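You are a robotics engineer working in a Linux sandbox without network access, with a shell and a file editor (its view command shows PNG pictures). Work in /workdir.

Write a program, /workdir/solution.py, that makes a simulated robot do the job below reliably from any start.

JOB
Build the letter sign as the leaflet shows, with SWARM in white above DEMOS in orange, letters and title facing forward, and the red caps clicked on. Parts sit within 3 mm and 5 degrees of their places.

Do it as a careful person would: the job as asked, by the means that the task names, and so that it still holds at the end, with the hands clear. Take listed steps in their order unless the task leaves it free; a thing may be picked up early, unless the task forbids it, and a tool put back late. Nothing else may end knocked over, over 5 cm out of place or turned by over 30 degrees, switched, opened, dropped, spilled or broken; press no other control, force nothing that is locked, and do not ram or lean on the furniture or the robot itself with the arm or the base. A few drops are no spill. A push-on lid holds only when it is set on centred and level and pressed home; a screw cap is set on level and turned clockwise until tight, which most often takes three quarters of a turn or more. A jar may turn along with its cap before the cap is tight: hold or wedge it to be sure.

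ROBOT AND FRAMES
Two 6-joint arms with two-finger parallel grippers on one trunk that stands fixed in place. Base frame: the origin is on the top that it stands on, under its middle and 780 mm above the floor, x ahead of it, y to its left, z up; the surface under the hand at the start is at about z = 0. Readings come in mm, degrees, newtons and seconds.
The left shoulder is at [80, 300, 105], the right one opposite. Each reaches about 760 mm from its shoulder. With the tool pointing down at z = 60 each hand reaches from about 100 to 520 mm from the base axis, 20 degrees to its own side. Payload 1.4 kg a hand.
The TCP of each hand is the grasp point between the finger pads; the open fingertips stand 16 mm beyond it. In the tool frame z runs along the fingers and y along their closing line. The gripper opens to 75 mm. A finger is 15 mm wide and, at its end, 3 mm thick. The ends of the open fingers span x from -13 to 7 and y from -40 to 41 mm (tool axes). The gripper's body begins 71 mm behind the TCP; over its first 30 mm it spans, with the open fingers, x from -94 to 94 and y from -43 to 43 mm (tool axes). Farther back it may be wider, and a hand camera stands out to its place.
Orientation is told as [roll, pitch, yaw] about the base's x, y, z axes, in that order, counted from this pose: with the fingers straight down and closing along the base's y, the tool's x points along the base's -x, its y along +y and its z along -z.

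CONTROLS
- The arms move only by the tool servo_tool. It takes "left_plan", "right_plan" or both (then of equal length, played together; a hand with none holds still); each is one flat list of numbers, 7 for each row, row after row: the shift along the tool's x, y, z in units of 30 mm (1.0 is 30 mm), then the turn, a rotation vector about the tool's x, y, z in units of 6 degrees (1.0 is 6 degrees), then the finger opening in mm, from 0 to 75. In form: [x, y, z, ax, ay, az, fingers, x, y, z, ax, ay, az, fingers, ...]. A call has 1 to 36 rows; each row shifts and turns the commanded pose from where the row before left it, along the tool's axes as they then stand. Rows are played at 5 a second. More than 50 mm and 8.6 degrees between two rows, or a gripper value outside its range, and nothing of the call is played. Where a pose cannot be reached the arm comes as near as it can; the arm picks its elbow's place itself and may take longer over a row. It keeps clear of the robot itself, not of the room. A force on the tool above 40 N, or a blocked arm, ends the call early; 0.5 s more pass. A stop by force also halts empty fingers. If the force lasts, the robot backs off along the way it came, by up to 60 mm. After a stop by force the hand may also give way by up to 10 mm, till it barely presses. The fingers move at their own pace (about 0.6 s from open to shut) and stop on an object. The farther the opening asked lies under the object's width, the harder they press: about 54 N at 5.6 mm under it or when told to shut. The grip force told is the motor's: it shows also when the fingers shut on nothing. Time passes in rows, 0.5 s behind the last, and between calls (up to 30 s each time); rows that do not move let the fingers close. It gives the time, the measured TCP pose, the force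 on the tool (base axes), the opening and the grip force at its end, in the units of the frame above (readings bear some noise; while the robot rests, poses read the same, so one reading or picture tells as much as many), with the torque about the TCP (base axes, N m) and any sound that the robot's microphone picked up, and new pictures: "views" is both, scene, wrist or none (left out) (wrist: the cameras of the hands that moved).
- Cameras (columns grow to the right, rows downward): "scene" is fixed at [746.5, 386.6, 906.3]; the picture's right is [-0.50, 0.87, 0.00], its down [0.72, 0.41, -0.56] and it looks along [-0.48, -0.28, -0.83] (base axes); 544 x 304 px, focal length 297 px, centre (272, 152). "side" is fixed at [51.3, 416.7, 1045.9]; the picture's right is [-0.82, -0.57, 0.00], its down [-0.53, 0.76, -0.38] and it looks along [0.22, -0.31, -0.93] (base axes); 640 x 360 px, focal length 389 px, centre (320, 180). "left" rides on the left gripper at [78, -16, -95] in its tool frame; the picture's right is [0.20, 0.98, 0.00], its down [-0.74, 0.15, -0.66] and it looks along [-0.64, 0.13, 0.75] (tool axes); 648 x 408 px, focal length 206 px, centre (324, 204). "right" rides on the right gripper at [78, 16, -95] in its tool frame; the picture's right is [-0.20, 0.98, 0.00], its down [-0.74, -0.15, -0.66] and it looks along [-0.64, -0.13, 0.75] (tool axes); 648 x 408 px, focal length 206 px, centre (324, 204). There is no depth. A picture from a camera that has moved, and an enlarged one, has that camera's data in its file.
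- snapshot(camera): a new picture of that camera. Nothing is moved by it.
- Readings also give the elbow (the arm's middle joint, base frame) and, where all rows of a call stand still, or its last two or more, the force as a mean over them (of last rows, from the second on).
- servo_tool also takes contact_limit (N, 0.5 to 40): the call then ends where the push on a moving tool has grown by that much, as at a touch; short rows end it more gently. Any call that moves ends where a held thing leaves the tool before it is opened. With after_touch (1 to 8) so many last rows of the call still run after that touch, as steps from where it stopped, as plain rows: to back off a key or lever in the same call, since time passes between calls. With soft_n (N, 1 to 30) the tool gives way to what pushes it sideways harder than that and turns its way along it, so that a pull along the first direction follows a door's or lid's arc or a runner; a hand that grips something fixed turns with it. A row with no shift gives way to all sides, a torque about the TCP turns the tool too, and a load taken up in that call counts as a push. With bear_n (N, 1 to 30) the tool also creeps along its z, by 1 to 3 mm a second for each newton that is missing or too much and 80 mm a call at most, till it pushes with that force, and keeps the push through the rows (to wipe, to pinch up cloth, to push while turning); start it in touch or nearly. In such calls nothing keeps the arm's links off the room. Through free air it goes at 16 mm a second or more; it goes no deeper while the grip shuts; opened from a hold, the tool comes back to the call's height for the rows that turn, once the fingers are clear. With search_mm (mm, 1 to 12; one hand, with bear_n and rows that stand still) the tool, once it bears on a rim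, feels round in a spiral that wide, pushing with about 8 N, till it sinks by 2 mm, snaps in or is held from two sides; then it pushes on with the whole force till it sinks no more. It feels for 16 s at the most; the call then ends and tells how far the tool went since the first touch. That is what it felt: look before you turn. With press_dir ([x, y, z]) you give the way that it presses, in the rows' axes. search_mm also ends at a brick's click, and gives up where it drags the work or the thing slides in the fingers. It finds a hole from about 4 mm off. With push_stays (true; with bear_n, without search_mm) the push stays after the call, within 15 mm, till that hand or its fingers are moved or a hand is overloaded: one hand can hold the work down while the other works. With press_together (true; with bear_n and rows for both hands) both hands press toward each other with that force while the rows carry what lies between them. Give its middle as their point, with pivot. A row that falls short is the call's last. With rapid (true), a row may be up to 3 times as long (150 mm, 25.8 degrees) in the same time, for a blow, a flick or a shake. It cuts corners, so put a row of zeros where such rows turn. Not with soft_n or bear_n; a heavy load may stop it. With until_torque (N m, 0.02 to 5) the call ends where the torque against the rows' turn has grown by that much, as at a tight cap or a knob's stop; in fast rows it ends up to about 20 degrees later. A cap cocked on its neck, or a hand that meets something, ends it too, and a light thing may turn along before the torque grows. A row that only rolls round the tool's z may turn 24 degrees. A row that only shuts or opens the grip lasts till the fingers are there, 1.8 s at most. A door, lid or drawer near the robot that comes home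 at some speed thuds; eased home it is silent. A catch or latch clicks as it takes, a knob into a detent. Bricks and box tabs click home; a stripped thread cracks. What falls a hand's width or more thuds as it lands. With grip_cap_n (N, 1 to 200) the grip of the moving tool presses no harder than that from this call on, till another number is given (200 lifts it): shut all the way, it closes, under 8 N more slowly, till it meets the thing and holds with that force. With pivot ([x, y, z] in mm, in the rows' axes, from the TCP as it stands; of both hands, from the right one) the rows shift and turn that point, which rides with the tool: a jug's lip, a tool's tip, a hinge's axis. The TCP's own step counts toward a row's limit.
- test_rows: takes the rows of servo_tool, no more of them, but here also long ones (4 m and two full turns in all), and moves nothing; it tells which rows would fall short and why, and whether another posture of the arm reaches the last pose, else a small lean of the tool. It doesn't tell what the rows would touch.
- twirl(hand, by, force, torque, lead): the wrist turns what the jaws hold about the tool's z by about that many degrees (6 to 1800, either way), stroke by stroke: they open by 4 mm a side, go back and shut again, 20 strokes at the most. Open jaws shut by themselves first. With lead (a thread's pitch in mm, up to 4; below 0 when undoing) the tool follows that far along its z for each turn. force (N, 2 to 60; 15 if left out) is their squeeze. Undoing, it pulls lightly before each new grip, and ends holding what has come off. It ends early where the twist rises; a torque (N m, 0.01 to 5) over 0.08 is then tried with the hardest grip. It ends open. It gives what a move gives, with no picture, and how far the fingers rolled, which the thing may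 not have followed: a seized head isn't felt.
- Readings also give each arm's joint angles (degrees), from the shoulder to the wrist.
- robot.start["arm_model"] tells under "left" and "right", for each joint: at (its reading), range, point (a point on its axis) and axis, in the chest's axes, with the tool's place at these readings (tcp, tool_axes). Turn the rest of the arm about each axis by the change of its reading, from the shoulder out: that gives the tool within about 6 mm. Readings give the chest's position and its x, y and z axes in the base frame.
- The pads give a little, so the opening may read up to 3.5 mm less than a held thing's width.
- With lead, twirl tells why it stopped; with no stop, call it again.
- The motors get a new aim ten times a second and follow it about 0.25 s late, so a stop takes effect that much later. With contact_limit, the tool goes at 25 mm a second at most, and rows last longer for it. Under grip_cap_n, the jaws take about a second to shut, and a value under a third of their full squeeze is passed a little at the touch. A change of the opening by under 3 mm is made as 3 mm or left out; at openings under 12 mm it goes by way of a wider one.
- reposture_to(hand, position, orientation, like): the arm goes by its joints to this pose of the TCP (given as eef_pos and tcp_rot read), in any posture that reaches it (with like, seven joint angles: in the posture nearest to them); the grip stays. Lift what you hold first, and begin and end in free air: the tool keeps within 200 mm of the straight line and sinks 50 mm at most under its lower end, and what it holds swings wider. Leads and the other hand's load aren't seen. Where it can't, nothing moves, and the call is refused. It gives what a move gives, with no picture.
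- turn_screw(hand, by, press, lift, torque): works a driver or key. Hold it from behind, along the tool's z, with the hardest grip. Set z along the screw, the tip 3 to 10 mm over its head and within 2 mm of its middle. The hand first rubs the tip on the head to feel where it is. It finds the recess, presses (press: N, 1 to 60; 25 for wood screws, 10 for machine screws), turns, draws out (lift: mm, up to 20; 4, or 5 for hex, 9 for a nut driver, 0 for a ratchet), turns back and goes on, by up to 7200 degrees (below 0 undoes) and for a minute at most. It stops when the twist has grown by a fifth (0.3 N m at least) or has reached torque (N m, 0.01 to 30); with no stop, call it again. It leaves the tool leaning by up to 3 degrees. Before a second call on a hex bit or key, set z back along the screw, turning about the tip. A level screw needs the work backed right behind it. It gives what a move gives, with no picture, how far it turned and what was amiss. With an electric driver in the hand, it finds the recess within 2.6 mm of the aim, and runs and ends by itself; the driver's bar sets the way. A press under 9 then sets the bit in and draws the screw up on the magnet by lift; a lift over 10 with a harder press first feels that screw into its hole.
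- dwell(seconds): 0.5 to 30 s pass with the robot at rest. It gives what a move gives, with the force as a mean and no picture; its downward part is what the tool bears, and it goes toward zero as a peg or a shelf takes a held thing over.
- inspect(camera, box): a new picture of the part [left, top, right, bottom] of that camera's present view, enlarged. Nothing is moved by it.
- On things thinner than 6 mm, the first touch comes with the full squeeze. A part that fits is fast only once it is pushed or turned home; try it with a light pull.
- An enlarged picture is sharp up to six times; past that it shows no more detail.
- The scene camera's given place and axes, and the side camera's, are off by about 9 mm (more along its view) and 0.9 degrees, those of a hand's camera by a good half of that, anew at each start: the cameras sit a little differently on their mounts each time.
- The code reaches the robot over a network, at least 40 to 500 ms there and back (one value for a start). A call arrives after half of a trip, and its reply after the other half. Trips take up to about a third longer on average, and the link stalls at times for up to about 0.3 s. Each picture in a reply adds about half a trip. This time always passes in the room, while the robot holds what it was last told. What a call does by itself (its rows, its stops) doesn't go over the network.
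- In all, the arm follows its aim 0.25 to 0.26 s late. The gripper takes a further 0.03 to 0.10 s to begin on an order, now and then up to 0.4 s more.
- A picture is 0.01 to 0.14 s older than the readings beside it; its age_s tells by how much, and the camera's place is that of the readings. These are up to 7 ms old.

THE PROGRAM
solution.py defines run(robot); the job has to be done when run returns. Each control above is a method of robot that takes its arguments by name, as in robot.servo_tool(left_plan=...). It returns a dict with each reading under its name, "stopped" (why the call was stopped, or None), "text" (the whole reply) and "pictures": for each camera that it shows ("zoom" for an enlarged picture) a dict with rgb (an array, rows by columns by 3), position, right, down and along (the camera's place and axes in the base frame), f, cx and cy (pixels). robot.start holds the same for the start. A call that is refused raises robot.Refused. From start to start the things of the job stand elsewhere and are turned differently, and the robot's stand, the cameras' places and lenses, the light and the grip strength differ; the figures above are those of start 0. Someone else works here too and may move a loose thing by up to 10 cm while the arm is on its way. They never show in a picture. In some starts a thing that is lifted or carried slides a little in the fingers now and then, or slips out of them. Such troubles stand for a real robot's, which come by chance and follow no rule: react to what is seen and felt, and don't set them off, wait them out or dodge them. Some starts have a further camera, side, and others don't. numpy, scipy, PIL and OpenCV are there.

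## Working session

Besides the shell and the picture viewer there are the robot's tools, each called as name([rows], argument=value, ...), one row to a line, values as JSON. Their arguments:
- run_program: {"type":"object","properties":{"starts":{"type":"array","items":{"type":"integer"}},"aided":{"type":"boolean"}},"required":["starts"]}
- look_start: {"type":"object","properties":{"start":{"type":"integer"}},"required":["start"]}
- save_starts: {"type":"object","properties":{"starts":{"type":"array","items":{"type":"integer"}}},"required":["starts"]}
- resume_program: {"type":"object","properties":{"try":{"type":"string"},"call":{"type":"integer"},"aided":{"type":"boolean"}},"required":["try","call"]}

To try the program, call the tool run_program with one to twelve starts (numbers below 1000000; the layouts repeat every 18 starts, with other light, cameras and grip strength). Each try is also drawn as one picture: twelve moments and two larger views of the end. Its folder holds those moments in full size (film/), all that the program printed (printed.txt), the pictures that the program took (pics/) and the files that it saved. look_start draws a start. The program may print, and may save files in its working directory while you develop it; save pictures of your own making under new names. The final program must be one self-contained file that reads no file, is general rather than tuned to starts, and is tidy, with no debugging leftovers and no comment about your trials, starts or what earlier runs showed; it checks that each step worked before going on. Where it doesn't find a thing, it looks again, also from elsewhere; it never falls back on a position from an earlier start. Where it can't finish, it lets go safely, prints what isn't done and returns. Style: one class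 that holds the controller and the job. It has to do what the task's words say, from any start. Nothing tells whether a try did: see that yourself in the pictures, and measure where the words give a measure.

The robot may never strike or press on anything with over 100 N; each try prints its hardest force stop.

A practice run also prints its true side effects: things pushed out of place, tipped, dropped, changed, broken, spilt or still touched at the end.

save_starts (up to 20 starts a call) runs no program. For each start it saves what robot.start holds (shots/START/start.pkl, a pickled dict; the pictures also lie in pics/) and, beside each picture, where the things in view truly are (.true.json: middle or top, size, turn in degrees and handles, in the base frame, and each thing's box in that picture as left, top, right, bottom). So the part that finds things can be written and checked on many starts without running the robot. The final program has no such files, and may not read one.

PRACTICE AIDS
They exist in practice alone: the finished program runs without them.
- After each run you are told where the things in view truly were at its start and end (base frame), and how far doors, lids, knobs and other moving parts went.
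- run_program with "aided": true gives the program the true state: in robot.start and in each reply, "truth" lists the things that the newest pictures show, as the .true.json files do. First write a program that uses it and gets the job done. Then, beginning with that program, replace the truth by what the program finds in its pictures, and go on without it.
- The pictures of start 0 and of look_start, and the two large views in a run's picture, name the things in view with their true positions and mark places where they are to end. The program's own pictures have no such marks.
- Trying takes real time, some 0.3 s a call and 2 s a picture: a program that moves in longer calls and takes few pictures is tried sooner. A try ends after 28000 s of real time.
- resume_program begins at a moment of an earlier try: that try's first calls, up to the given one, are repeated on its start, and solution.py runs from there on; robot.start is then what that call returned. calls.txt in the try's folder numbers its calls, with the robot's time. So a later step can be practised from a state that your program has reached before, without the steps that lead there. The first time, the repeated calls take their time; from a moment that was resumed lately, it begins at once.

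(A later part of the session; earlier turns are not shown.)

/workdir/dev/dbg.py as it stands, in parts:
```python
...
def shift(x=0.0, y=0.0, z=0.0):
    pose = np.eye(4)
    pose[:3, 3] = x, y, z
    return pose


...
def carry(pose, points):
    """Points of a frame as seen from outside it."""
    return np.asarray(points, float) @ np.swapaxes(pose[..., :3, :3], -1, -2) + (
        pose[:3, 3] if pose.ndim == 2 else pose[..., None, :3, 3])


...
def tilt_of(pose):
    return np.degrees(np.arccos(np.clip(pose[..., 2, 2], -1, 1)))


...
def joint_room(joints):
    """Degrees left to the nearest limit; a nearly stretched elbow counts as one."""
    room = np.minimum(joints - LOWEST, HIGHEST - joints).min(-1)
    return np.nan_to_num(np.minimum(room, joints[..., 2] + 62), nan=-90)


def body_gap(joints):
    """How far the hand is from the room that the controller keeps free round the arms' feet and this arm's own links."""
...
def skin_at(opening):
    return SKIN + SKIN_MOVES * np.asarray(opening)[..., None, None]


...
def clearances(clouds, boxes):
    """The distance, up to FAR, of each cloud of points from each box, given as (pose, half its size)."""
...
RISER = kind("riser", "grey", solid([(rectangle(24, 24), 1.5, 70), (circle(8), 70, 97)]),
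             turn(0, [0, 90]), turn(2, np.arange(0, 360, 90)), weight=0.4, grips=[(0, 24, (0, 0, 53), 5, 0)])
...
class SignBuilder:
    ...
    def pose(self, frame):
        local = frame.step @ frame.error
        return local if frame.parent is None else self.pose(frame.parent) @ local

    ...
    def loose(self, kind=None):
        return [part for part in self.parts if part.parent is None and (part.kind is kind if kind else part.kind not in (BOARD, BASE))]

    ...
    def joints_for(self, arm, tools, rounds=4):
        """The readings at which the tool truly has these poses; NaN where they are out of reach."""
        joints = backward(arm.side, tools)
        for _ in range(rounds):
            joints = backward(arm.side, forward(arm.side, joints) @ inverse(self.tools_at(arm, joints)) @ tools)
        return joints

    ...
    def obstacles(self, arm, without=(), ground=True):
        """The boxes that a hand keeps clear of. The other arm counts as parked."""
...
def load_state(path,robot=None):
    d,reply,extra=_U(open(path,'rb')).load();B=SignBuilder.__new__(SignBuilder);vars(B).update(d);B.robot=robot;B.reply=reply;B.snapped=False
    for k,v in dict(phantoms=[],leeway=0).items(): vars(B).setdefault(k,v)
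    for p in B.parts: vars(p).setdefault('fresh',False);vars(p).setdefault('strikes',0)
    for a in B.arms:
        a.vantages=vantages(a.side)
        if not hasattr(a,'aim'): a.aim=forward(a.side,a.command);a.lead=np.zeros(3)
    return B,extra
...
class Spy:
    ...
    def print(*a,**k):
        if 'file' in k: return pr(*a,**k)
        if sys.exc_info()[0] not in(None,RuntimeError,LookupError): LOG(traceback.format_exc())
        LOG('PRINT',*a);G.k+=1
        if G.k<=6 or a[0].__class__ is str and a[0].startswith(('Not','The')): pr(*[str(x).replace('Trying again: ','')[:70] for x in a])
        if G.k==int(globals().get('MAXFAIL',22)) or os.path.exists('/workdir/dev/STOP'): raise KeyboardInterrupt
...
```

```bash
cd /workdir; cat src/p6_find.py
```

```text
    # ------------------------------------------------------------ finding the parts

    def ground(self, places):
        """The height of the board or the table at these places."""
        if self.board is None:
            return np.full(np.shape(places)[:-1], BOARD_TOP)
        local = carry(inverse(self.pose(self.board)), np.asarray(places)[..., :2] @ np.eye(2, 3))
        return BOARD_TOP * (abs(local[..., :2]) < BOARD.shape.size[:2] / 2).all(-1)

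    def tops(self, places, raised):
        """The points where a part can lie at these places: on the ground and, if raised, on the base or a rail."""
        points = [np.c_[places, self.ground(places)]]
        for part in self.parts:
            if raised and part.kind in (BASE, RAIL):
                middle, half = part.kind.shape.boxes[0]
                pose = self.pose(part) @ middle
                over = places[(abs((places - pose[:2, 3]) @ pose[:2, :2]) < half[:2] + 12).all(1)]
                points.append(np.c_[over, np.full(len(over), pose[2, 3] + half[2])])
        return np.vstack(points)

    def on_edge(self, kind, pose):
        """Whether a part may lean on the board's edge: it reaches over the board, but its middle hardly does."""
        corners = carry(pose, kind.shape.corners + 3 * np.sign(kind.shape.corners - kind.shape.middle))
        support = carry(pose, kind.shape.middle)[:2] + circle(max(8, kind.shape.radius / 4))
        return kind not in (RAIL, BOARD) and self.ground(corners).max() > self.ground(support).min()

    def resting_doubt(self, kind, pose, across):
        reach = kind.shape.radius
        askew = max(rest[2, :3] @ pose[2, :3] for rest in kind.rests) < 0.99 and kind is not CAP
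        height, tilt = (3, 250 / reach) if askew or self.on_edge(kind, pose) else (0.7, 40 / reach)
        return spread(pose, across, height, tilt, across * 60 / max(reach, 25))

    def sliding_doubt(self, part, across):
        reach = max(part.kind.shape.radius, 25)
        return spread(self.pose(part), across, 0.2, 10 / reach, across * 60 / reach)

    def lay_down(self, part, pose, across):
        """Takes a part as lying loose here: exactly flat if it nearly is, away from the board's edge."""
        kind, doubt = part.kind, self.resting_doubt(part.kind, pose, across)
        middle = carry(pose, kind.shape.middle)
        for rest in kind.rests[:3]:
            level = pose @ inverse(rest)
            if tilt_of(level) < 3 and level[2, 3] < BOARD_TOP + 5 and not self.on_edge(kind, pose):
                pose = shift(*middle[:2], 0 if kind is BOARD else self.ground(middle)) @ turn(2, yaw_of(level)) @ rest
                doubt = spread(pose, across, 0.1, 4 / kind.shape.radius, across * 60 / max(kind.shape.radius, 25))
                break
        self.settle(part, None, pose, doubt)

    def crowded(self, points, margin=0):
        """Which points lie in a known part."""
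        return clearances(points.reshape(-1, 1, 3), self.part_boxes()).min(1, initial=FAR).reshape(points.shape[:-1]) < margin

    def plausible(self, kind, pose):
        """Whether a part at this pose lies in free room before the leaflet, and not where a false find did."""
        middle = carry(pose, kind.shape.middle)
        behind = self.board and carry(inverse(self.site), middle)[1] > BOARD.shape.size[1] / 2 + 5
        false = any(other is kind and np.linalg.norm(place - middle) < 12 for other, place in self.phantoms)
        return not behind and not false and self.crowded(carry(pose, kind.shape.core[:50])).mean() < 0.13

    def candidates(self, kind, tiles, rests, count):
        """The likeliest poses of a kind of part, from a coarse search. tiles: (place, its views)."""
        step = min(15, np.degrees(6 / np.linalg.norm(kind.shape.size[:2] / 2)))
        poses = np.concatenate([turn(2, np.arange(0, 360 / (1 if i else len(kind.alike)), step)) @ rest
                                for i, rest in enumerate(kind.rests[:rests])])
        found, kept = [], []
        for place, views in tiles:
            there = shift(*place) @ poses
            scores = sum(worth * votes(view, kind, there) for view, worth in views)
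            scores /= sum(worth for _, worth in views) + 0.3
            found += [(scores[i].max(), shift(*TILE_PLACES[scores[i].argmax()]) @ there[i])
                      for i in np.argsort(-scores.max(1))[:3]]
        for _, pose in sorted(found, key=lambda entry: -entry[0]):
            marks = carry(pose @ np.array(kind.alike), kind.shape.middle + np.diag(kind.shape.size) / 2)
            if all(abs(marks - other).max((1, 2)).min() > 12 for other, _ in kept) and self.plausible(kind, pose):
                kept.append((marks[0], pose))
            if len(kept) == count:
                break
        return [pose for _, pose in kept]

    def seek(self, views, wanted, places, rests, least, raised=False):
        """Finds what it can of the wanted parts, which are of one colour, in the tiles at these places."""
        big, others, tiles = wanted[0].shape.radius > 100, self.bodies([self.board]), []
        places = self.tops(places, raised)
        probes = places[:, None] + lattice([-10, 0, 10], [-10, 0, 10], [7, 14, 30])
        coloured = mean_map(views, probes, wanted[0].colour) * ~self.crowded(probes, 3)
        for place in places[coloured.max(1) > 0.5]:
            tiles.append((place, best_views(views, place + 20 * UP + lattice(*[[-20, 20]] * 3), 7 if big else 4)))
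        tiles = [tile for tile in tiles if tile[1]]
        finds = [self.appraise(views, kind, pose, others)
                 for kind in {kind.name: kind for kind in wanted}.values()
                 for pose in self.candidates(kind, tiles, rests, 3 + 2 * wanted.count(kind) + 2 * rests)]
        return self.adopt(finds, wanted, least)

    def carve(self, views, colour, cells):
        """Those of the cells that have this colour in most of the views that show them."""
        others, count, coloured = self.bodies([self.board]), 0.7, 0
        for view in views:
            rgb = sample(view.image, pixels(view, carry(inverse(view.pose), cells)))
            shown = in_sight(view, cells, others)
            count, coloured = count + shown, coloured + shown * likeness(rgb, colour) * (1 - likeness(rgb, "wood"))
        return cells[coloured / count > 0.5]

    def tumble(self, views, kind, middle):
        """Fits of a part that lies any way round, with its middle near this place."""
        others = self.bodies([self.board])
        views = best_views(views, middle + lattice(*[[-0.4, 0, 0.4]] * 3) * kind.shape.radius, 5, others)
        poses = np.tile(shift(*middle), (5000, 1, 1))
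        poses[:, :3, :3], poses[:, 2, 3] = Rotation.random(5000, CHANCE).as_matrix(), CHANCE.normal(middle[2], 4, 5000)
        if not views:
            return []
        for keep in (60, 30, 14):
            scores = np.vstack([sum(worth * votes(view, kind, batch @ shift(*-kind.shape.middle)) for view, worth in views)
                                for batch in np.array_split(poses, 8)])
            leaders = [shift(*TILE_PLACES[scores[i].argmax()]) @ poses[i] for i in np.argsort(-scores.max(1))[:keep]]
            poses = np.array([pose @ from_twist(twist) for pose in leaders
                              for twist in CHANCE.normal(size=(20, 6)) * [2, 2, 2, 0.1, 0.1, 0.1]])
        return [judge([view for view, _ in views], kind, pose @ shift(*-kind.shape.middle), doubts(2.5, 5), others)
                for pose in leaders]

    def rummage(self, views, kind, places):
        """Seeks a part that may lie on other parts or lean on them, where its colour fills some room."""
        cells = places[:, None] @ np.eye(2, 3) + lattice(*[[-11, -4, 4, 11]] * 2, np.arange(8, 140, 7))
        cells = cells[mean_map(views, cells, kind.colour) > 0.25]
        cells, radius = cells[~self.crowded(cells, 2)], kind.shape.radius
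        for _ in range(3):
            if not len(cells) or not len(cells := self.carve(views, kind.colour, cells)):
                break
            peak = cells[cKDTree(cells).query_ball_point(cells, radius * 0.6, return_length=True).argmax()]
            near = np.linalg.norm(cells - peak, axis=1) < radius
            views = views + self.sweep(cells[near], 3)
            lump, cells = self.carve(views, kind.colour, cells[near]), cells[~near]
            if len(lump) > radius / 4 and (found := self.adopt(self.tumble(views, kind, lump.mean(0)), [kind], 0.25)):
                return found
        return []

    def add_part(self, kind, pose, fresh):
        """sure: its pose can be relied on; fresh: not confirmed yet; strikes: how often handling it failed."""
        self.parts.append(self.add_frame(None, pose, 0, kind=kind, sure=not fresh, fresh=fresh, strikes=0))
        return self.parts[-1]

    def adopt(self, finds, wanted, least):
        """Takes the best of these finds as the wanted parts, still to be confirmed."""
        wanted, found = list(wanted), []
        for find in sorted(finds, key=lambda find: -find.score):
            if find.score > least and find.kind in wanted and self.plausible(find.kind, find.pose):
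                wanted.remove(find.kind)
                found.append(self.add_part(find.kind, find.pose, fresh=True))
                self.lay_down(found[-1], find.pose, 2)
        return found

    def appraise(self, views, kind, pose, others):
        """Judges a candidate. One on the board's edge may tilt to suit the pictures, so it counts for less."""
        chosen = [view for view, _ in best_views(views, carry(pose, kind.shape.core[:30]), 5, others)]
        find = judge(chosen, kind, pose, self.resting_doubt(kind, pose, 3), others)
        find.score -= 0.04 * self.on_edge(kind, find.pose)
        return find

    def identify(self, part, views, least):
        """Settles which of the parts that look alike this is and which way round it lies, or drops it."""
        others, pose = self.bodies([part, self.board]), self.pose(part)
        views = [view for view, _ in best_views(views, carry(pose, part.kind.shape.core[:30]), 6, others)]
        kinds = [kind for kind in LETTERS if kind.colour == part.kind.colour] if part.kind in LETTERS else [part.kind]
        twins = [twin for twin in pose @ part.kind.twins[1:] if twin[2, 2] > -0.7]
        poses = self.cap_poses(pose) if part.kind is CAP else [pose, *twins]
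        best = max((judge(views, kind, twin, self.resting_doubt(kind, twin, 1.5), others)
                    for kind in kinds for twin in poses), key=lambda find: find.merit)
        suspect = part.strikes >= 3 or (part.fresh and part.kind is TITLE)
        if best.merit > 40 or (best.score > least and not suspect):
            part.kind, part.sure, part.fresh = best.kind, True, False
            self.lay_down(part, best.pose, 1)
            return
        if part.fresh or suspect:
            self.phantoms.append((part.kind, carry(pose, part.kind.shape.middle)))
        self.lose(part)

    def cap_poses(self, pose):
        """All the ways that a cap can rest at about this place."""
        middle = carry(pose, CAP.shape.middle)
        there = shift(*min(self.tops(middle[None, :2], True), key=lambda top: abs(top[2] + 9 - middle[2])))
        return [pose, there, there @ CAP.rests[2], *(there @ turn(2, np.arange(0, 360, 30)) @ CAP.rests[1])]

    def missing(self, colour):
        wanted = [kind for kind in KIT if kind.colour == colour]
        for part in self.parts:
            if part.kind in wanted:
                wanted.remove(part.kind)
        return wanted

    def tiles(self, margin, step=TILE):
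        """Places on the board and up to this margin beside it or in front of it."""
        places = lattice(np.arange(135 - margin, 560, step), np.arange(-700, 900, step))
        across, back, _ = carry(inverse(self.site), places @ np.eye(2, 3)).T
        length, depth, _ = BOARD.shape.size / 2
        return places[(abs(across) < length + margin) & (back < depth) & (back > -depth - 4 * margin)]

    def survey(self):
        """Looks the table over, calibrates the arms and finds the parts."""
        views, self.parts, self.board, self.floor = [], [], None, PARTS_HEIGHT
        for arm in self.arms:
            arm.gains = 1
            if arm.command is None:
                self.rejoin(arm, arm.joints - [0, 22, 0, 0, 0, 0])
        for arm, inward in zip(self.arms, (-1, 1)):
            for joints in ([12, -8, 0, -14, 15, 0], [35, 0, -8, -12, 0, -40]):
                self.travel(arm, np.array(joints) * [inward, 1, 1, 1, inward, inward])
                views.append(self.look(arm))
        grid = ground_grid(10) + [0, 0, 15]
        self.site[1, 3] = np.average(grid[..., 1], weights=mean_map(views, grid, "blue") ** 2 + 1e-6)
        self.half_width = 590
        points = np.pad(self.tiles(25, 50), ((0, 0), (0, 1)), constant_values=25) + [25, 0, 0]
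        for arm in self.arms[::-1]:
            views += self.tour([arm], points, None, 7, 0.25)
            own = [view for view in views if view.arm is arm]
            arm.lens.mount, arm.gains = find_mount(own), white_balance(own)
            for view in own:
                view.mount, view.image = arm.lens.mount, view.image * arm.gains
                mask_hand(view)
        self.find_large_parts(views)
        self.find_small_parts(views)
        self.floor = 0
        self.confirm([part for part in self.parts if not part.sure])
        self.lost = [(kind, None) for colour in COLOURS for kind in self.missing(colour)] + self.lost

    def find_board(self, views):
        """The board is where a rectangle of its size holds the most wood."""
        grid, offsets = ground_grid(4), lattice(*[np.arange(-440, 441, 4)] * 2, [0.0]).reshape(221, 221, 3)
        wood, yaws = mean_map(views, grid + [0, 0, BOARD_TOP], "wood").astype("f4"), turn(2, np.arange(-120, -60))
        outlines = [(box_gaps(offsets @ yaw[:3, :3], BOARD.shape.size / 2) < 0).astype("f4") for yaw in yaws]
        sums = np.array([cv2.filter2D(wood, -1, outline, borderType=cv2.BORDER_CONSTANT) for outline in outlines])
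        yaw, row, column = np.unravel_index(sums.argmax(), sums.shape)
        self.board = self.add_part(BOARD, np.eye(4), fresh=False)
        self.site = shift(*grid[row, column]) @ yaws[yaw]
        self.lay_down(self.board, self.site, 2.5)

    def find_large_parts(self, views):
        self.align_views(views)
        places = lattice(np.arange(120, 510, TILE), np.arange(-450, 660, TILE))
        rails = self.seek(views, [RAIL] * 2, places, 1, 0.2)
        if not rails:
            raise RuntimeError("the rails are not in sight")
        doubt = self.doubt.copy()
        self.calibrate(views, 1)
        self.doubt = doubt
        for view in views:
            self.revisit(view)
        self.find_board(views)
        places = places[(abs(places - self.site[:2, 3] + [55, 0]) < [150, 170]).all(1)]
        self.seats[0].part, = self.seek(views, [BASE], places, 1, 0.1)
        self.refine(views, 1)
        for part in (*rails, self.seats[0].part):
            self.identify(part, views, 0.1)
        self.refine(views, 1)
        self.site = self.pose(self.board)

    def find_small_parts(self, views):
        """The plain title is easily mistaken, so it is sought last, when all the ways it can lie compete."""
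        for rests, least, margin in ((1, 0.42, 0), (1, 0.32, 25), (3, 0.25, 25)):
            for colour in ("orange", "red", "white", "grey"):
                if wanted := [kind for kind in self.missing(colour) if kind is not TITLE or rests > 1]:
                    self.seek(views, wanted, self.tiles(margin), rests, least)
        self.calibrate(views, 1)

    def refine(self, views, rounds):
        self.calibrate(views, rounds)
        for view in views:
            self.study(view, self.parts)

    def close_ups(self, parts):
        """Takes up to three enlarged pictures of each of these parts."""
        poses = np.array([self.pose(part) for part in parts])
        middles = np.array([carry(pose, part.kind.shape.middle) for part, pose in zip(parts, poses)])
        faces = np.array([pose[:3, part.kind.face] for part, pose in zip(parts, poses)])
        albums = [[] for _ in parts]
        for view in self.tour(self.arms, middles, faces, len(parts) + 2, 0.75):
            self.study(view, self.parts)
            for part, album, gain in zip(parts, albums, view.gains):
                if gain > 0.04 and len(album) < 3:
                    album.append(self.look(view.arm, carry(self.pose(part), part.kind.shape.corners)))
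                    self.study(album[-1], self.parts)
        return albums

    def confirm(self, parts):
        for part, album in zip(parts, self.close_ups(parts)):
            self.identify(part, album, 0.3)

    def sweep(self, places, count):
        """Views of these points, or of these places on the table, from above all that may stand there."""
        points, views = np.pad(places[::len(places) // 100 + 1], ((0, 0), (0, 3 - places.shape[1])), constant_values=25), []
        self.floor = SIGN_HEIGHT
        for view in self.tour(self.arms, points, None, count, 0.25):
            self.study(view, self.parts)
            views.append(view)
        self.floor = 0
        return views

    def find_sign(self):
        """Finds the base anew, with all that is on it."""
        base, group = self.seats[0].part, [seat.part for seat in self.seats if seat.part]
        before, places = self.pose(base), self.tiles(80)
        places = places[np.linalg.norm(places - before[:2, 3], axis=1) < 140]
        self.parts = [part for part in self.parts if part not in group]
        try:
            views = self.sweep(places, 6)
            found = self.seek(views, [BASE], places, 1, 0.12)
        finally:
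            self.parts = [part for part in self.parts if part.kind is not BASE] + group
        if not found:
            raise RuntimeError("the sign is not in sight")
        self.lay_down(base, max(self.pose(found[0]) @ BASE.twins, key=lambda pose: pose[:3, 0] @ before[:3, 0]), 3)
        for view in views * 2:
            self.study(view, self.parts)
        base.sure = True

    def search(self, kind, near=None):
        """Looks for a missing part, first round the place where it was lost, then all over the table."""
        views, count_before = [], self.missing(kind.colour).count(kind)
        for reach, count, margin in ((140, 5, 100), (280, 5, 100), (None, 12, 25), (None, 14, 100))[2 * (near is None):]:
            places = self.tiles(margin)
            if reach:
                places = places[np.linalg.norm(places - near[:2], axis=1) < reach]
            if not len(places):
                continue
            views += self.sweep(places, count)
            for rests, least in ((1, 0.4), (5, 0.25), (None, None))[kind is TITLE:3 - (kind is RAIL)]:
                found = (self.seek(views, self.missing(kind.colour), places, rests, least, rests > 1) if rests
                         else self.rummage(views, kind, places))
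                if found:
                    lost = list(self.lost)
                    self.confirm(found)
                    self.lost = lost
                if self.missing(kind.colour).count(kind) < count_before:
                    return
        self.phantoms = []
        raise RuntimeError(f"no {kind.name} is in sight")

    def loose(self, kind=None):
        return [part for part in self.parts if part.parent is None and (part.kind is kind if kind else part.kind not in (BOARD, BASE))]

    def mistrust(self, part):
        part.sure, part.strikes = False, part.strikes + 1

    def lose(self, part):
        self.lost.append((part.kind, self.pose(part)[:3, 3]))
        self.parts.remove(part)

    # ------------------------------------------------------------ looking

    def look(self, arm, points=None):
        """A view from a hand's camera; with points, an enlarged one that holds them."""
        self.note(self.reply)
        whole = np.array(arm.lens.mask.shape[::-1])
        corner, size = 0 * whole, whole
        if points is not None:
            local = carry(inverse(self.pose(arm.tool) @ arm.lens.mount), points)
            spots = pixels(arm.lens, local)
            share = max((np.ptp(spots, axis=0) / whole).max() * 1.25, arm.lens.focus / local[:, 2].mean() / 3.2)
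            size = whole * np.clip(share, 0.2, 1)
            corner = ((spots.min(0) + spots.max(0) - size) / 2).clip(0, whole - size)
        picture = self.robot.inspect(camera=arm.side, box=[int(edge) for edge in (*corner, *corner + size)])["pictures"]["zoom"]
        view = open_view(picture, arm=arm, joints=arm.joints, mount=arm.lens.mount, opening=self.reply[arm.side + "_opening"])
        view.image *= arm.gains
        mask_hand(view)
        self.revisit(view)
        return view

    def tour(self, arms, points, faces, count, fade):
        """Yields views that show these points well and from ever new sides. fade: how far one view meets a point's need."""
        arms = [arm for arm in arms if not arm.holds]
        need, each = np.ones((len(points), 6)), np.arange(len(points))
        cameras = {arm: self.tools_at(arm, arm.vantages) @ arm.lens.mount for arm in arms}
        worths = {arm: view_worth(arm.lens, cameras[arm], points, faces) for arm in arms}
        for _ in range(count):
            self.note(self.reply)
            offers = []
            for arm, (worth, sides) in worths.items():
                ease = np.exp(-abs(arm.vantages - arm.joints).max(1) / 300) * (1 if arm is self.busy else 0.6)
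                for _ in range(4):
                    best = np.argsort(-(worth * need[each, sides]).sum(1) * ease)[:40]
                    hands = carry(self.tools_at(arm, arm.vantages[best]), skin_at(WIDE_OPEN))
                    room = np.minimum(clearances(hands, self.obstacles(arm)).min(1), hands[..., 2].min(1) - self.floor)
                    worth[best] *= room[:, None] > 25
                    rays = unit(cameras[arm][best, None, :3, 3] - points)[:, :, None] * np.arange(40, 130, 20)[:, None]
                    open_lines = clearances((points[:, None] + rays).reshape(-1, 5, 3), self.part_boxes()).min(1, initial=FAR) > 3
                    worth[best] *= open_lines.reshape(len(best), -1)
                    gains = worth[best] * need[each, sides[best]]
                    offers += [(gain.sum() * ease[i], arm, i, gain) for i, gain in zip(best, gains)]
            _, arm, chosen, gains = max(offers, key=lambda offer: offer[0])
            if gains.max() < 0.08:
                return
            worth, sides = (table[chosen, :, None] for table in worths[arm])
            need *= (1 - fade * worth) * (1 - 0.75 * worth * np.cos((np.arange(6) - sides) * np.pi / 3).clip(0) ** 2)
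            worth[:] = 0
            arm.opening = WIDE_OPEN
            with contextlib.suppress(LookupError):
                self.travel(arm, arm.vantages[chosen])
            view = self.look(arm)
            view.gains = gains
            yield view
```

```bash
cd /workdir/dev; cat > q5.py <<'E'
from dbg import *
B,_=load_state('/workdir/runs/037_start58/state3.pkl')
B.seat=B.seats[3]
part=B.loose(RISER)[0]
print(B.pose(part).round(2))
for leeway in (0,3):
  B.leeway=leeway
  for arm in B.arms:
    g=RISER.grasps
    poses=B.pose(part)@RISER.alike
    tools=poses[:,None]@g.poses
    lean=180-tilt_of(tools)
    ok=lean<62
    T=tools[ok]
    J=B.joints_for(arm,np.array([T,shift(z=20)@T,T@shift(z=-30)]),1)
    jr=joint_room(J).min(0);bg=body_gap(J).min(0)
    boxes=B.obstacles(arm,[part])
    C=clearances(carry(T,skin_at(34*np.ones(len(T)))),boxes)
    for t,l,a,b,c in zip(T,lean[ok],jr,bg,C):
        if leeway==0: print(arm.side,int(l),t[:3,2].round(1),t[:3,0].round(1),'room',a.round(1),'body',b.round(1),'gap',c.min().round(1),c.argmin())
E
python3 q5.py | awk '{print}' | head -90
```

```text
[[ -0.87   0.    -0.49 114.91]
 [ -0.49   0.     0.87 -58.43]
 [  0.     1.    -0.    12.04]
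 [  0.     0.     0.     1.  ]]
left 60 [ 0.4 -0.8 -0.5] [-0.2  0.4 -0.9] room 13.3 body 33.7 gap -39.5 1
left 54 [ 0.4 -0.7 -0.6] [-0.3  0.5 -0.8] room 19.4 body 34.9 gap -38.6 1
left 48 [ 0.4 -0.6 -0.7] [-0.3  0.6 -0.7] room 25.6 body 37.8 gap -38.8 1
left 42 [ 0.3 -0.6 -0.7] [-0.4  0.6 -0.7] room 31.6 body 44.5 gap -38.8 1
left 36 [ 0.3 -0.5 -0.8] [-0.4  0.7 -0.6] room 37.5 body 55.5 gap -38.4 1
left 30 [ 0.2 -0.4 -0.9] [-0.4  0.8 -0.5] room 43.5 body 69.3 gap -38.9 1
left 24 [ 0.2 -0.4 -0.9] [-0.4  0.8 -0.4] room 49.3 body 82.2 gap -39.5 1
left 18 [ 0.2 -0.3 -1. ] [-0.5  0.8 -0.3] room 42.5 body 81.3 gap -38.0 1
left 12 [ 0.1 -0.2 -1. ] [-0.5  0.9 -0.2] room 35.6 body 73.6 gap -33.2 1
left 6 [ 0.1 -0.1 -1. ] [-0.5  0.9 -0.1] room 28.8 body 66.1 gap -29.0 1
left 0 [-0. -0. -1.] [-0.5  0.9 -0. ] room 21.8 body 59.0 gap -28.5 1
left 5 [-0.1  0.1 -1. ] [-0.5  0.9  0.1] room 14.7 body 52.5 gap -28.4 1
left 11 [-0.1  0.2 -1. ] [-0.5  0.9  0.2] room 7.5 body 46.8 gap -29.1 1
left 17 [-0.2  0.3 -1. ] [-0.5  0.8  0.3] room -0.0 body 42.0 gap -29.0 1
left 23 [-0.2  0.4 -0.9] [-0.4  0.8  0.4] room -7.9 body 36.9 gap -27.1 1
left 29 [-0.2  0.4 -0.9] [-0.4  0.8  0.5] room -16.4 body 30.8 gap -20.7 1
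left 35 [-0.3  0.5 -0.8] [-0.4  0.7  0.6] room -26.4 body 26.5 gap -14.2 1
left 41 [-0.3  0.6 -0.7] [-0.4  0.6  0.7] room -90.0 body 0.0 gap -7.5 1
left 47 [-0.4  0.6 -0.7] [-0.3  0.6  0.7] room -90.0 body 0.0 gap -15.6 10
left 53 [-0.4  0.7 -0.6] [-0.3  0.5  0.8] room -90.0 body 0.0 gap -26.9 10
left 59 [-0.4  0.8 -0.5] [-0.2  0.4  0.9] room -90.0 body 0.0 gap -37.8 10
left 59 [-0.4  0.8 -0.5] [ 0.2 -0.4 -0.9] room -57.9 body 19.4 gap -21.9 10
left 53 [-0.4  0.7 -0.6] [ 0.3 -0.5 -0.8] room -53.8 body 52.6 gap -17.3 1
left 47 [-0.4  0.6 -0.7] [ 0.3 -0.6 -0.7] room -52.1 body 52.9 gap -23.0 1
left 41 [-0.3  0.6 -0.7] [ 0.4 -0.6 -0.7] room -50.3 body 53.4 gap -28.7 1
left 35 [-0.3  0.5 -0.8] [ 0.4 -0.7 -0.6] room -48.5 body 54.7 gap -34.2 1
left 29 [-0.2  0.4 -0.9] [ 0.4 -0.8 -0.5] room -46.7 body 57.9 gap -38.7 1
left 23 [-0.2  0.4 -0.9] [ 0.4 -0.8 -0.4] room -44.8 body 62.9 gap -38.4 1
left 17 [-0.2  0.3 -1. ] [ 0.5 -0.8 -0.3] room -42.8 body 69.3 gap -38.6 1
left 11 [-0.1  0.2 -1. ] [ 0.5 -0.9 -0.2] room -40.9 body 76.9 gap -38.5 1
left 5 [-0.1  0.1 -1. ] [ 0.5 -0.9 -0.1] room -38.9 body 85.3 gap -38.6 1
left 0 [-0. -0. -1.] [ 0.5 -0.9  0. ] room -36.9 body 94.3 gap -38.5 1
left 6 [ 0.1 -0.1 -1. ] [ 0.5 -0.9  0.1] room -35.3 body 92.0 gap -38.6 1
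left 12 [ 0.1 -0.2 -1. ] [ 0.5 -0.9  0.2] room -33.8 body 85.3 gap -38.9 1
left 18 [ 0.2 -0.3 -1. ] [ 0.5 -0.8  0.3] room -32.5 body 76.4 gap -38.3 1
left 24 [ 0.2 -0.4 -0.9] [ 0.4 -0.8  0.4] room -31.5 body 67.9 gap -39.4 1
left 30 [ 0.2 -0.4 -0.9] [ 0.4 -0.8  0.5] room -30.9 body 61.2 gap -39.1 1
left 36 [ 0.3 -0.5 -0.8] [ 0.4 -0.7  0.6] room -30.6 body 56.8 gap -38.5 1
left 42 [ 0.3 -0.6 -0.7] [ 0.4 -0.6  0.7] room -30.9 body 54.1 gap -38.6 1
left 48 [ 0.4 -0.6 -0.7] [ 0.3 -0.6  0.7] room -31.9 body 52.5 gap -38.7 1
left 54 [ 0.4 -0.7 -0.6] [ 0.3 -0.5  0.8] room -33.6 body 52.1 gap -38.4 1
left 60 [ 0.4 -0.8 -0.5] [ 0.2 -0.4  0.9] room -36.3 body 52.9 gap -37.8 10
left 59 [-0.4  0.8 -0.5] [ 0.2 -0.4 -0.9] room -57.9 body 19.4 gap -21.9 10
left 53 [-0.4  0.7 -0.6] [ 0.3 -0.5 -0.8] room -53.8 body 52.6 gap -17.3 1
left 47 [-0.4  0.6 -0.7] [ 0.3 -0.6 -0.7] room -52.1 body 52.9 gap -23.0 1
left 41 [-0.3  0.6 -0.7] [ 0.4 -0.6 -0.7] room -50.3 body 53.4 gap -28.7 1
left 35 [-0.3  0.5 -0.8] [ 0.4 -0.7 -0.6] room -48.5 body 54.7 gap -34.2 1
left 29 [-0.2  0.4 -0.9] [ 0.4 -0.8 -0.5] room -46.7 body 57.9 gap -38.7 1
left 23 [-0.2  0.4 -0.9] [ 0.4 -0.8 -0.4] room -44.8 body 62.9 gap -38.4 1
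left 17 [-0.2  0.3 -1. ] [ 0.5 -0.8 -0.3] room -42.8 body 69.3 gap -38.6 1
left 11 [-0.1  0.2 -1. ] [ 0.5 -0.9 -0.2] room -40.9 body 76.9 gap -38.5 1
left 5 [-0.1  0.1 -1. ] [ 0.5 -0.9 -0.1] room -38.9 body 85.3 gap -38.6 1
left 0 [-0. -0. -1.] [ 0.5 -0.9  0. ] room -36.9 body 94.3 gap -38.5 1
left 6 [ 0.1 -0.1 -1. ] [ 0.5 -0.9  0.1] room -35.3 body 92.0 gap -38.6 1
left 12 [ 0.1 -0.2 -1. ] [ 0.5 -0.9  0.2] room -33.8 body 85.3 gap -38.9 1
left 18 [ 0.2 -0.3 -1. ] [ 0.5 -0.8  0.3] room -32.5 body 76.4 gap -38.3 1
left 24 [ 0.2 -0.4 -0.9] [ 0.4 -0.8  0.4] room -31.5 body 67.9 gap -39.4 1
left 30 [ 0.2 -0.4 -0.9] [ 0.4 -0.8  0.5] room -30.9 body 61.2 gap -39.1 1
left 36 [ 0.3 -0.5 -0.8] [ 0.4 -0.7  0.6] room -30.6 body 56.8 gap -38.5 1
left 42 [ 0.3 -0.6 -0.7] [ 0.4 -0.6  0.7] room -30.9 body 54.1 gap -38.6 1
left 48 [ 0.4 -0.6 -0.7] [ 0.3 -0.6  0.7] room -31.9 body 52.5 gap -38.7 1
left 54 [ 0.4 -0.7 -0.6] [ 0.3 -0.5  0.8] room -33.6 body 52.1 gap -38.4 1
left 60 [ 0.4 -0.8 -0.5] [ 0.2 -0.4  0.9] room -36.3 body 52.9 gap -37.8 10
left 60 [ 0.4 -0.8 -0.5] [-0.2  0.4 -0.9] room 13.3 body 33.7 gap -39.5 1
left 54 [ 0.4 -0.7 -0.6] [-0.3  0.5 -0.8] room 19.4 body 34.9 gap -38.6 1
left 48 [ 0.4 -0.6 -0.7] [-0.3  0.6 -0.7] room 25.6 body 37.8 gap -38.8 1
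left 42 [ 0.3 -0.6 -0.7] [-0.4  0.6 -0.7] room 31.6 body 44.5 gap -38.8 1
left 36 [ 0.3 -0.5 -0.8] [-0.4  0.7 -0.6] room 37.5 body 55.5 gap -38.4 1
left 30 [ 0.2 -0.4 -0.9] [-0.4  0.8 -0.5] room 43.5 body 69.3 gap -38.9 1
left 24 [ 0.2 -0.4 -0.9] [-0.4  0.8 -0.4] room 49.3 body 82.2 gap -39.5 1
left 18 [ 0.2 -0.3 -1. ] [-0.5  0.8 -0.3] room 42.5 body 81.3 gap -38.0 1
left 12 [ 0.1 -0.2 -1. ] [-0.5  0.9 -0.2] room 35.6 body 73.6 gap -33.2 1
left 6 [ 0.1 -0.1 -1. ] [-0.5  0.9 -0.1] room 28.8 body 66.1 gap -29.0 1
left 0 [-0. -0. -1.] [-0.5  0.9 -0. ] room 21.8 body 59.0 gap -28.5 1
left 5 [-0.1  0.1 -1. ] [-0.5  0.9  0.1] room 14.7 body 52.5 gap -28.4 1
left 11 [-0.1  0.2 -1. ] [-0.5  0.9  0.2] room 7.5 body 46.8 gap -29.1 1
left 17 [-0.2  0.3 -1. ] [-0.5  0.8  0.3] room -0.0 body 42.0 gap -29.0 1
left 23 [-0.2  0.4 -0.9] [-0.4  0.8  0.4] room -7.9 body 36.9 gap -27.1 1
left 29 [-0.2  0.4 -0.9] [-0.4  0.8  0.5] room -16.4 body 30.8 gap -20.7 1
left 35 [-0.3  0.5 -0.8] [-0.4  0.7  0.6] room -26.4 body 26.5 gap -14.2 1
left 41 [-0.3  0.6 -0.7] [-0.4  0.6  0.7] room -90.0 body 0.0 gap -7.5 1
left 47 [-0.4  0.6 -0.7] [-0.3  0.6  0.7] room -90.0 body 0.0 gap -15.6 10
left 53 [-0.4  0.7 -0.6] [-0.3  0.5  0.8] room -90.0 body 0.0 gap -26.9 10
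left 59 [-0.4  0.8 -0.5] [-0.2  0.4  0.9] room -90.0 body 0.0 gap -37.8 10
right 60 [ 0.4 -0.8 -0.5] [-0.2  0.4 -0.9] room -52.5 body 12.2 gap -39.5 1
right 54 [ 0.4 -0.7 -0.6] [-0.3  0.5 -0.8] room -50.2 body 12.9 gap -38.6 1
```

```bash
cd /workdir; ls runs/037_start58 | head -30; ls runs/037_start58/pics | sed -n 90,112p; cat dev/mo.py
```

```text
calls.txt
film
film.png
log.txt
o020.jpg
o021.jpg
o022.jpg
o023.jpg
o024.jpg
o025.jpg
o026.jpg
o027.jpg
o028.jpg
o030.jpg
o031.jpg
o032.jpg
o033.jpg
o034.jpg
o035.jpg
o037.jpg
o038.jpg
o039.jpg
o040.jpg
o041.jpg
o042.jpg
o044.jpg
o045.jpg
o046.jpg
o047.jpg
o049.jpg
083_zoom.png
084_zoom.json
084_zoom.png
087_zoom.json
087_zoom.png
088_zoom.json
088_zoom.png
089_zoom.json
089_zoom.png
090_zoom.json
090_zoom.png
091_zoom.json
091_zoom.png
094_zoom.json
094_zoom.png
095_zoom.json
095_zoom.png
096_zoom.json
096_zoom.png
097_zoom.json
097_zoom.png
098_zoom.json
098_zoom.png
import sys,cv2,numpy as np,glob
# mo.py rundir cols scale names...
d=glob.glob(f'/workdir/runs/{sys.argv[1]}*')[0];cols=int(sys.argv[2]);sc=float(sys.argv[3]);ims=[]
for n in sys.argv[4:]:
    im=cv2.imread(f'{d}/o{int(n):03d}.jpg') if n.isdigit() else cv2.imread(glob.glob(f'{d}/{n}')[0])
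    if im is None: im=np.zeros((408,648,3),'u1')
    im=cv2.resize(im,(int(648*sc),int(408*sc)),interpolation=cv2.INTER_AREA);cv2.putText(im,n[-14:],(4,14),0,.5,(0,0,255),1);ims.append(im)
while len(ims)%cols: ims.append(ims[0]*0)
cv2.imwrite('/workdir/v/a.png',np.vstack([np.hstack(ims[i:i+cols]) for i in range(0,len(ims),cols)]))
```

```bash
cd /workdir; grep -n "see#" runs/037_start58/log.txt | sed -n '/^.*\[15[0-9] /,/\[175 /p' | cut -c1-200 | head -20; cd dev; python3 mo.py 037_start58 2 0.9 pics/092_zoom.png pics/094_zoom.png pics/095_zoom.png pics/097_zoom.png pics/107_zoom.png pics/109_zoom.png 2>&1 | tail -1; ls ../runs/037_start58/film
```

```text
101:[150 239s]  see#92 f523 riser 0.80 d [-0.2  0.1  0.1 -0.  -0.  -0.1] tool [-0.1  0.2  0.1 -0.   0.  -0. ] board97 oO62 wA69
108:[156 252s]  see#93 f206 riser -1.00 d [ 0.  0.  0. -0. -0. -0.] tool [-0.3 -0.   0.4 -0.1 -0.1  0. ] board65 base45 oO40 cap51 wS43 oE42 title43
109:[157 252s]  see#94 f447 riser 0.74 d [-0.1 -1.5 -3.1 -1.6  0.1 -0. ] tool [-0.1 -0.1  0.  -0.  -0.1 -0. ] board42 base51 oO48 wS47 oE56 title52
118:[167 275s]  see#95 f206 riser 0.06 d [-1.4  0.6  0.7  0.1  0.2  0. ] tool [-0.4  1.   0.7 -0.2 -0.1  0. ] board57 base45 oO41 riser24 wA32 wS26 oE46
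119:[168 275s]  see#96 f513 riser 0.12 d [-0.1 -0.1  0.1  0.  -0.  -0. ] tool [ 0.1  0.1  0.1  0.  -0.  -0. ] board49 base60 wS49 oE65
138:[195 322s]  see#110 f206 riser 0.49 d [ 0.7 -1.  -0.1 -0.3 -0.2 -0.8] tool [-0.2  0.4 -0.1 -0.2  0.2  0.1] rail70 rail60 board96 wA47
139:[196 322s]  see#111 f546 riser 0.74 d [-0.   0.1  0.  -0.  -0.   0.4] tool [ 0. -0.  0. -0.  0.  0.] rail77 board96
147:[203 336s]  see#112 f206 riser -1.00 d [ 0. -0. -0.  0.  0. -0.] tool [-0.2  0.1 -0.2 -0.1 -0.1 -0. ] rail49 rail43 base59 oE68 riser77
148:[204 336s]  see#113 f445 riser 0.70 d [-0.1 -0.2  0.2 -0.   0.   0.3] tool [-0.  -0.1  0.  -0.  -0.   0. ] rail60 base73 riser72
157:[214 356s]  see#114 f206 riser 0.66 d [-0.6  1.2  0.5  0.1 -0.1 -0.5] tool [ 0.6 -0.4  0.4 -0.2  0.1  0.1] rail59 rail64 board65 base64 wA34 wS34 title73 riser55
158:[215 356s]  see#115 f522 riser 0.78 d [ 0.2 -0.   0.2  0.  -0.1  0.1] tool [ 0.1 -0.1  0.2 -0.1  0.   0. ] base71 riser72
165:[221 370s]  see#116 f206 riser -1.00 d [ 0.  0.  0. -0.  0.  0.] tool [ 0.1 -0.5  0.4  0.1 -0.1 -0. ] rail73 rail68 board49 base58 cap76 cap85 cap75 oM56 oD74 oS42 wR50 wM52 wW36
166:[222 370s]  see#117 f470 riser 0.75 d [-0.2  0.2  0.3 -0.1  0.1 -0. ] tool [ 0.   0.1  0.   0.   0.  -0. ] rail85 board61 base66 cap91 cap91 oM72 oD67 oS61 wR63 wM59 wW45
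168:[224 373s]  see#118 f477 riser 0.74 d [ 0.  -0.   0.1 -0.  -0.   0. ] tool [ 0.3 -0.1 -0.2  0.   0.   0. ] rail81 board56 base65 cap92 cap92 oM72 oD79 oS60 wR69 wM62 wW56
170:[226 375s]  see#119 f472 riser 0.76 d [-0. -0.  0. -0.  0. -0.] tool [-0.1 -0.3 -0.4  0.  -0.   0. ] rail83 board15 base69 cap89 cap67 oM72 oD74 oS58 wR64 wM59 wW56
173:[228 377s]  see#120 f472 riser 0.76 d [-0. -0.  0. -0. -0. -0.] tool [ 0.3  0.1  0.1 -0.   0.  -0. ] rail83 board59 base72 cap90 cap89 oM75 oD76 oS60 wR60 wM56 wW44
181:[234 385s]  see#121 f206 riser 0.61 d [-0.4 -0.4 -0.5 -0.   0.   0.4] tool [ 0.2 -0.6 -0.4  0.1 -0.  -0. ] rail71 rail68 board38 base59 cap74 cap82 cap65 oM62 oD37 oS33 wR44 wM45 wW45
182:[235 385s]  see#122 f572 riser 0.73 d [-0.1 -0.2 -0.1 -0.1 -0.  -0.2] tool [-0.  -0.  -0.1  0.   0.   0. ] rail81 base76 cap90 cap98 oM63 oD60 oS56 wR62 wM65 wW59
IndexError: list index out of range
00_0s.png
01_23s.png
02_44s.png
03_76s.png
04_120s.png
05_151s.png
06_184s.png
07_236s.png
08_298s.png
09_375s.png
10_446s.png
11_548s.png
```

```bash
cd /workdir/dev; python3 mo.py 037_start58 2 0.9 94 96 pics/095_zoom.png pics/098_zoom.png film/08_298s.png film/07_236s.png 2>&1 | tail -1
```

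```text
(no output)
```

View /workdir/v/a.png

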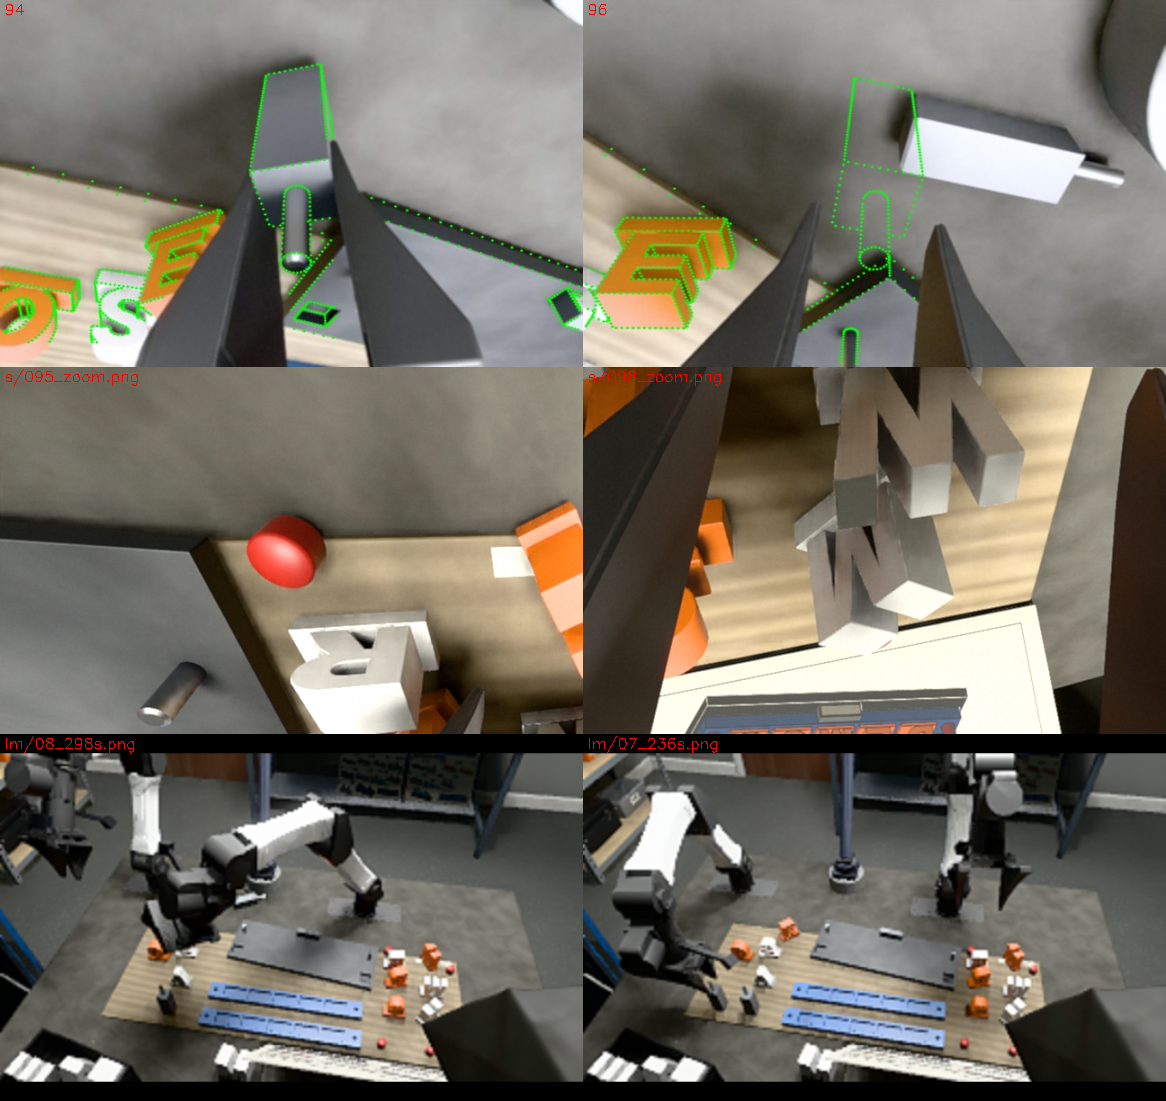

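```bash
cd /workdir; sed -n 155,170p runs/037_start58/calls.txt | cut -c1-200; cp solution.py dev/solution_dev_backup.py; cat > solution.py <<'E'
def run(robot):
    robot.inspect(camera="scene", box=[200, 60, 340, 160])
    robot.snapshot(camera="right")
    robot.snapshot(camera="left")
E
```

```text
155 252.3 s servo_tool
156 252.7 s inspect
157 253.3 s inspect
158 255.0 s servo_tool
159 256.3 s servo_tool
160 257.3 s servo_tool
161 258.4 s servo_tool
162 259.9 s servo_tool
163 261.9 s servo_tool
164 265.5 s servo_tool
165 266.6 s reposture_to
166 274.8 s servo_tool
167 275.2 s inspect
168 275.8 s inspect
169 277.7 s servo_tool
170 280.2 s servo_tool
```

resume_program(try="037_start58", call=163)

```text
start 58: the program ran to its end; ended at 264 s after 3 calls; force stops 0; side effects: none; picture: runs/038_start58/film.png
truly, at the start (base frame, mm): sign base middle [252.0, 154.0, 28.0], turned -96.0 degrees; title block middle [372.0, -177.0, 20.0], turned 178.0 degrees; letter rail middle [394.0, 132.0, 14.0], turned -90.0 degrees; letter rail middle [463.0, 132.0, 14.0], turned -90.0 degrees; square riser middle [457.0, -118.0, 55.0], turned -90.0 degrees; square riser middle [457.0, -193.0, 55.0], turned -90.0 degrees; sign letter s middle [297.0, -133.0, 32.0], turned -86.0 degrees; sign letter w middle [317.0, 462.0, 32.0], turned -90.0 degrees; sign letter a middle [382.0, -118.0, 32.0], turned -90.0 degrees; sign letter r middle [252.0, 377.0, 32.0], turned -90.0 degrees; sign letter m middle [383.0, 450.0, 32.0], turned -45.0 degrees; sign letter d middle [301.0, 381.0, 32.0], turned -72.0 degrees; sign letter e middle [231.0, -104.0, 32.0], turned 133.0 degrees; sign letter m middle [227.0, 463.0, 32.0], turned -157.0 degrees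; sign letter o middle [317.0, -198.0, 32.0], turned -90.0 degrees; sign letter s middle [382.0, 377.0, 32.0], turned -90.0 degrees
truly, at the end (base frame, mm): sign base middle [252.0, 154.0, 28.0], turned -96.0 degrees; title block middle [202.0, 160.0, 26.0], turned -97.0 degrees; letter rail middle [394.0, 132.0, 14.0], turned -90.0 degrees; letter rail middle [463.0, 132.0, 14.0], turned -90.0 degrees; square riser middle [457.0, -118.0, 55.0], turned -90.0 degrees; square riser middle [118.0, -75.0, 49.0], turned 30.0 degrees; sign letter s middle [297.0, -133.0, 32.0], turned -86.0 degrees; sign letter w middle [317.0, 462.0, 32.0], turned -90.0 degrees; sign letter a middle [382.0, -118.0, 32.0], turned -90.0 degrees; sign letter r middle [252.0, 377.0, 32.0], turned -90.0 degrees; sign letter m middle [383.0, 450.0, 32.0], turned -45.0 degrees; sign letter d middle [301.0, 381.0, 32.0], turned -72.0 degrees; sign letter e middle [231.0, -104.0, 32.0], turned 133.0 degrees; sign letter m middle [227.0, 463.0, 32.0], turned -157.0 degrees; sign letter o middle [317.0, -198.0, 32.0], turned -90.0 degrees; sign letter s middle [382.0, 377.0, 32.0], turned -90.0 degrees
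```

resume_program(try="037_start58", call=165)

```text
start 58: the program ran to its end; ended at 268 s after 3 calls; force stops 0; side effects: none; picture: runs/039_start58/film.png
truly, at the start (base frame, mm): sign base middle [252.0, 154.0, 28.0], turned -96.0 degrees; title block middle [372.0, -177.0, 20.0], turned 178.0 degrees; letter rail middle [394.0, 132.0, 14.0], turned -90.0 degrees; letter rail middle [463.0, 132.0, 14.0], turned -90.0 degrees; square riser middle [457.0, -118.0, 55.0], turned -90.0 degrees; square riser middle [457.0, -193.0, 55.0], turned -90.0 degrees; sign letter s middle [297.0, -133.0, 32.0], turned -86.0 degrees; sign letter w middle [317.0, 462.0, 32.0], turned -90.0 degrees; sign letter a middle [382.0, -118.0, 32.0], turned -90.0 degrees; sign letter r middle [252.0, 377.0, 32.0], turned -90.0 degrees; sign letter m middle [383.0, 450.0, 32.0], turned -45.0 degrees; sign letter d middle [301.0, 381.0, 32.0], turned -72.0 degrees; sign letter e middle [231.0, -104.0, 32.0], turned 133.0 degrees; sign letter m middle [227.0, 463.0, 32.0], turned -157.0 degrees; sign letter o middle [317.0, -198.0, 32.0], turned -90.0 degrees; sign letter s middle [382.0, 377.0, 32.0], turned -90.0 degrees
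truly, at the end (base frame, mm): sign base middle [252.0, 154.0, 28.0], turned -96.0 degrees; title block middle [202.0, 160.0, 26.0], turned -97.0 degrees; letter rail middle [394.0, 132.0, 14.0], turned -90.0 degrees; letter rail middle [463.0, 132.0, 14.0], turned -90.0 degrees; square riser middle [457.0, -118.0, 55.0], turned -90.0 degrees; square riser middle [118.0, -75.0, 49.0], turned 30.0 degrees; sign letter s middle [297.0, -133.0, 32.0], turned -86.0 degrees; sign letter w middle [317.0, 462.0, 32.0], turned -90.0 degrees; sign letter a middle [382.0, -118.0, 32.0], turned -90.0 degrees; sign letter r middle [252.0, 377.0, 32.0], turned -90.0 degrees; sign letter m middle [383.0, 450.0, 32.0], turned -45.0 degrees; sign letter d middle [301.0, 381.0, 32.0], turned -72.0 degrees; sign letter e middle [231.0, -104.0, 32.0], turned 133.0 degrees; sign letter m middle [227.0, 463.0, 32.0], turned -157.0 degrees; sign letter o middle [317.0, -198.0, 32.0], turned -90.0 degrees; sign letter s middle [382.0, 377.0, 32.0], turned -90.0 degrees
```

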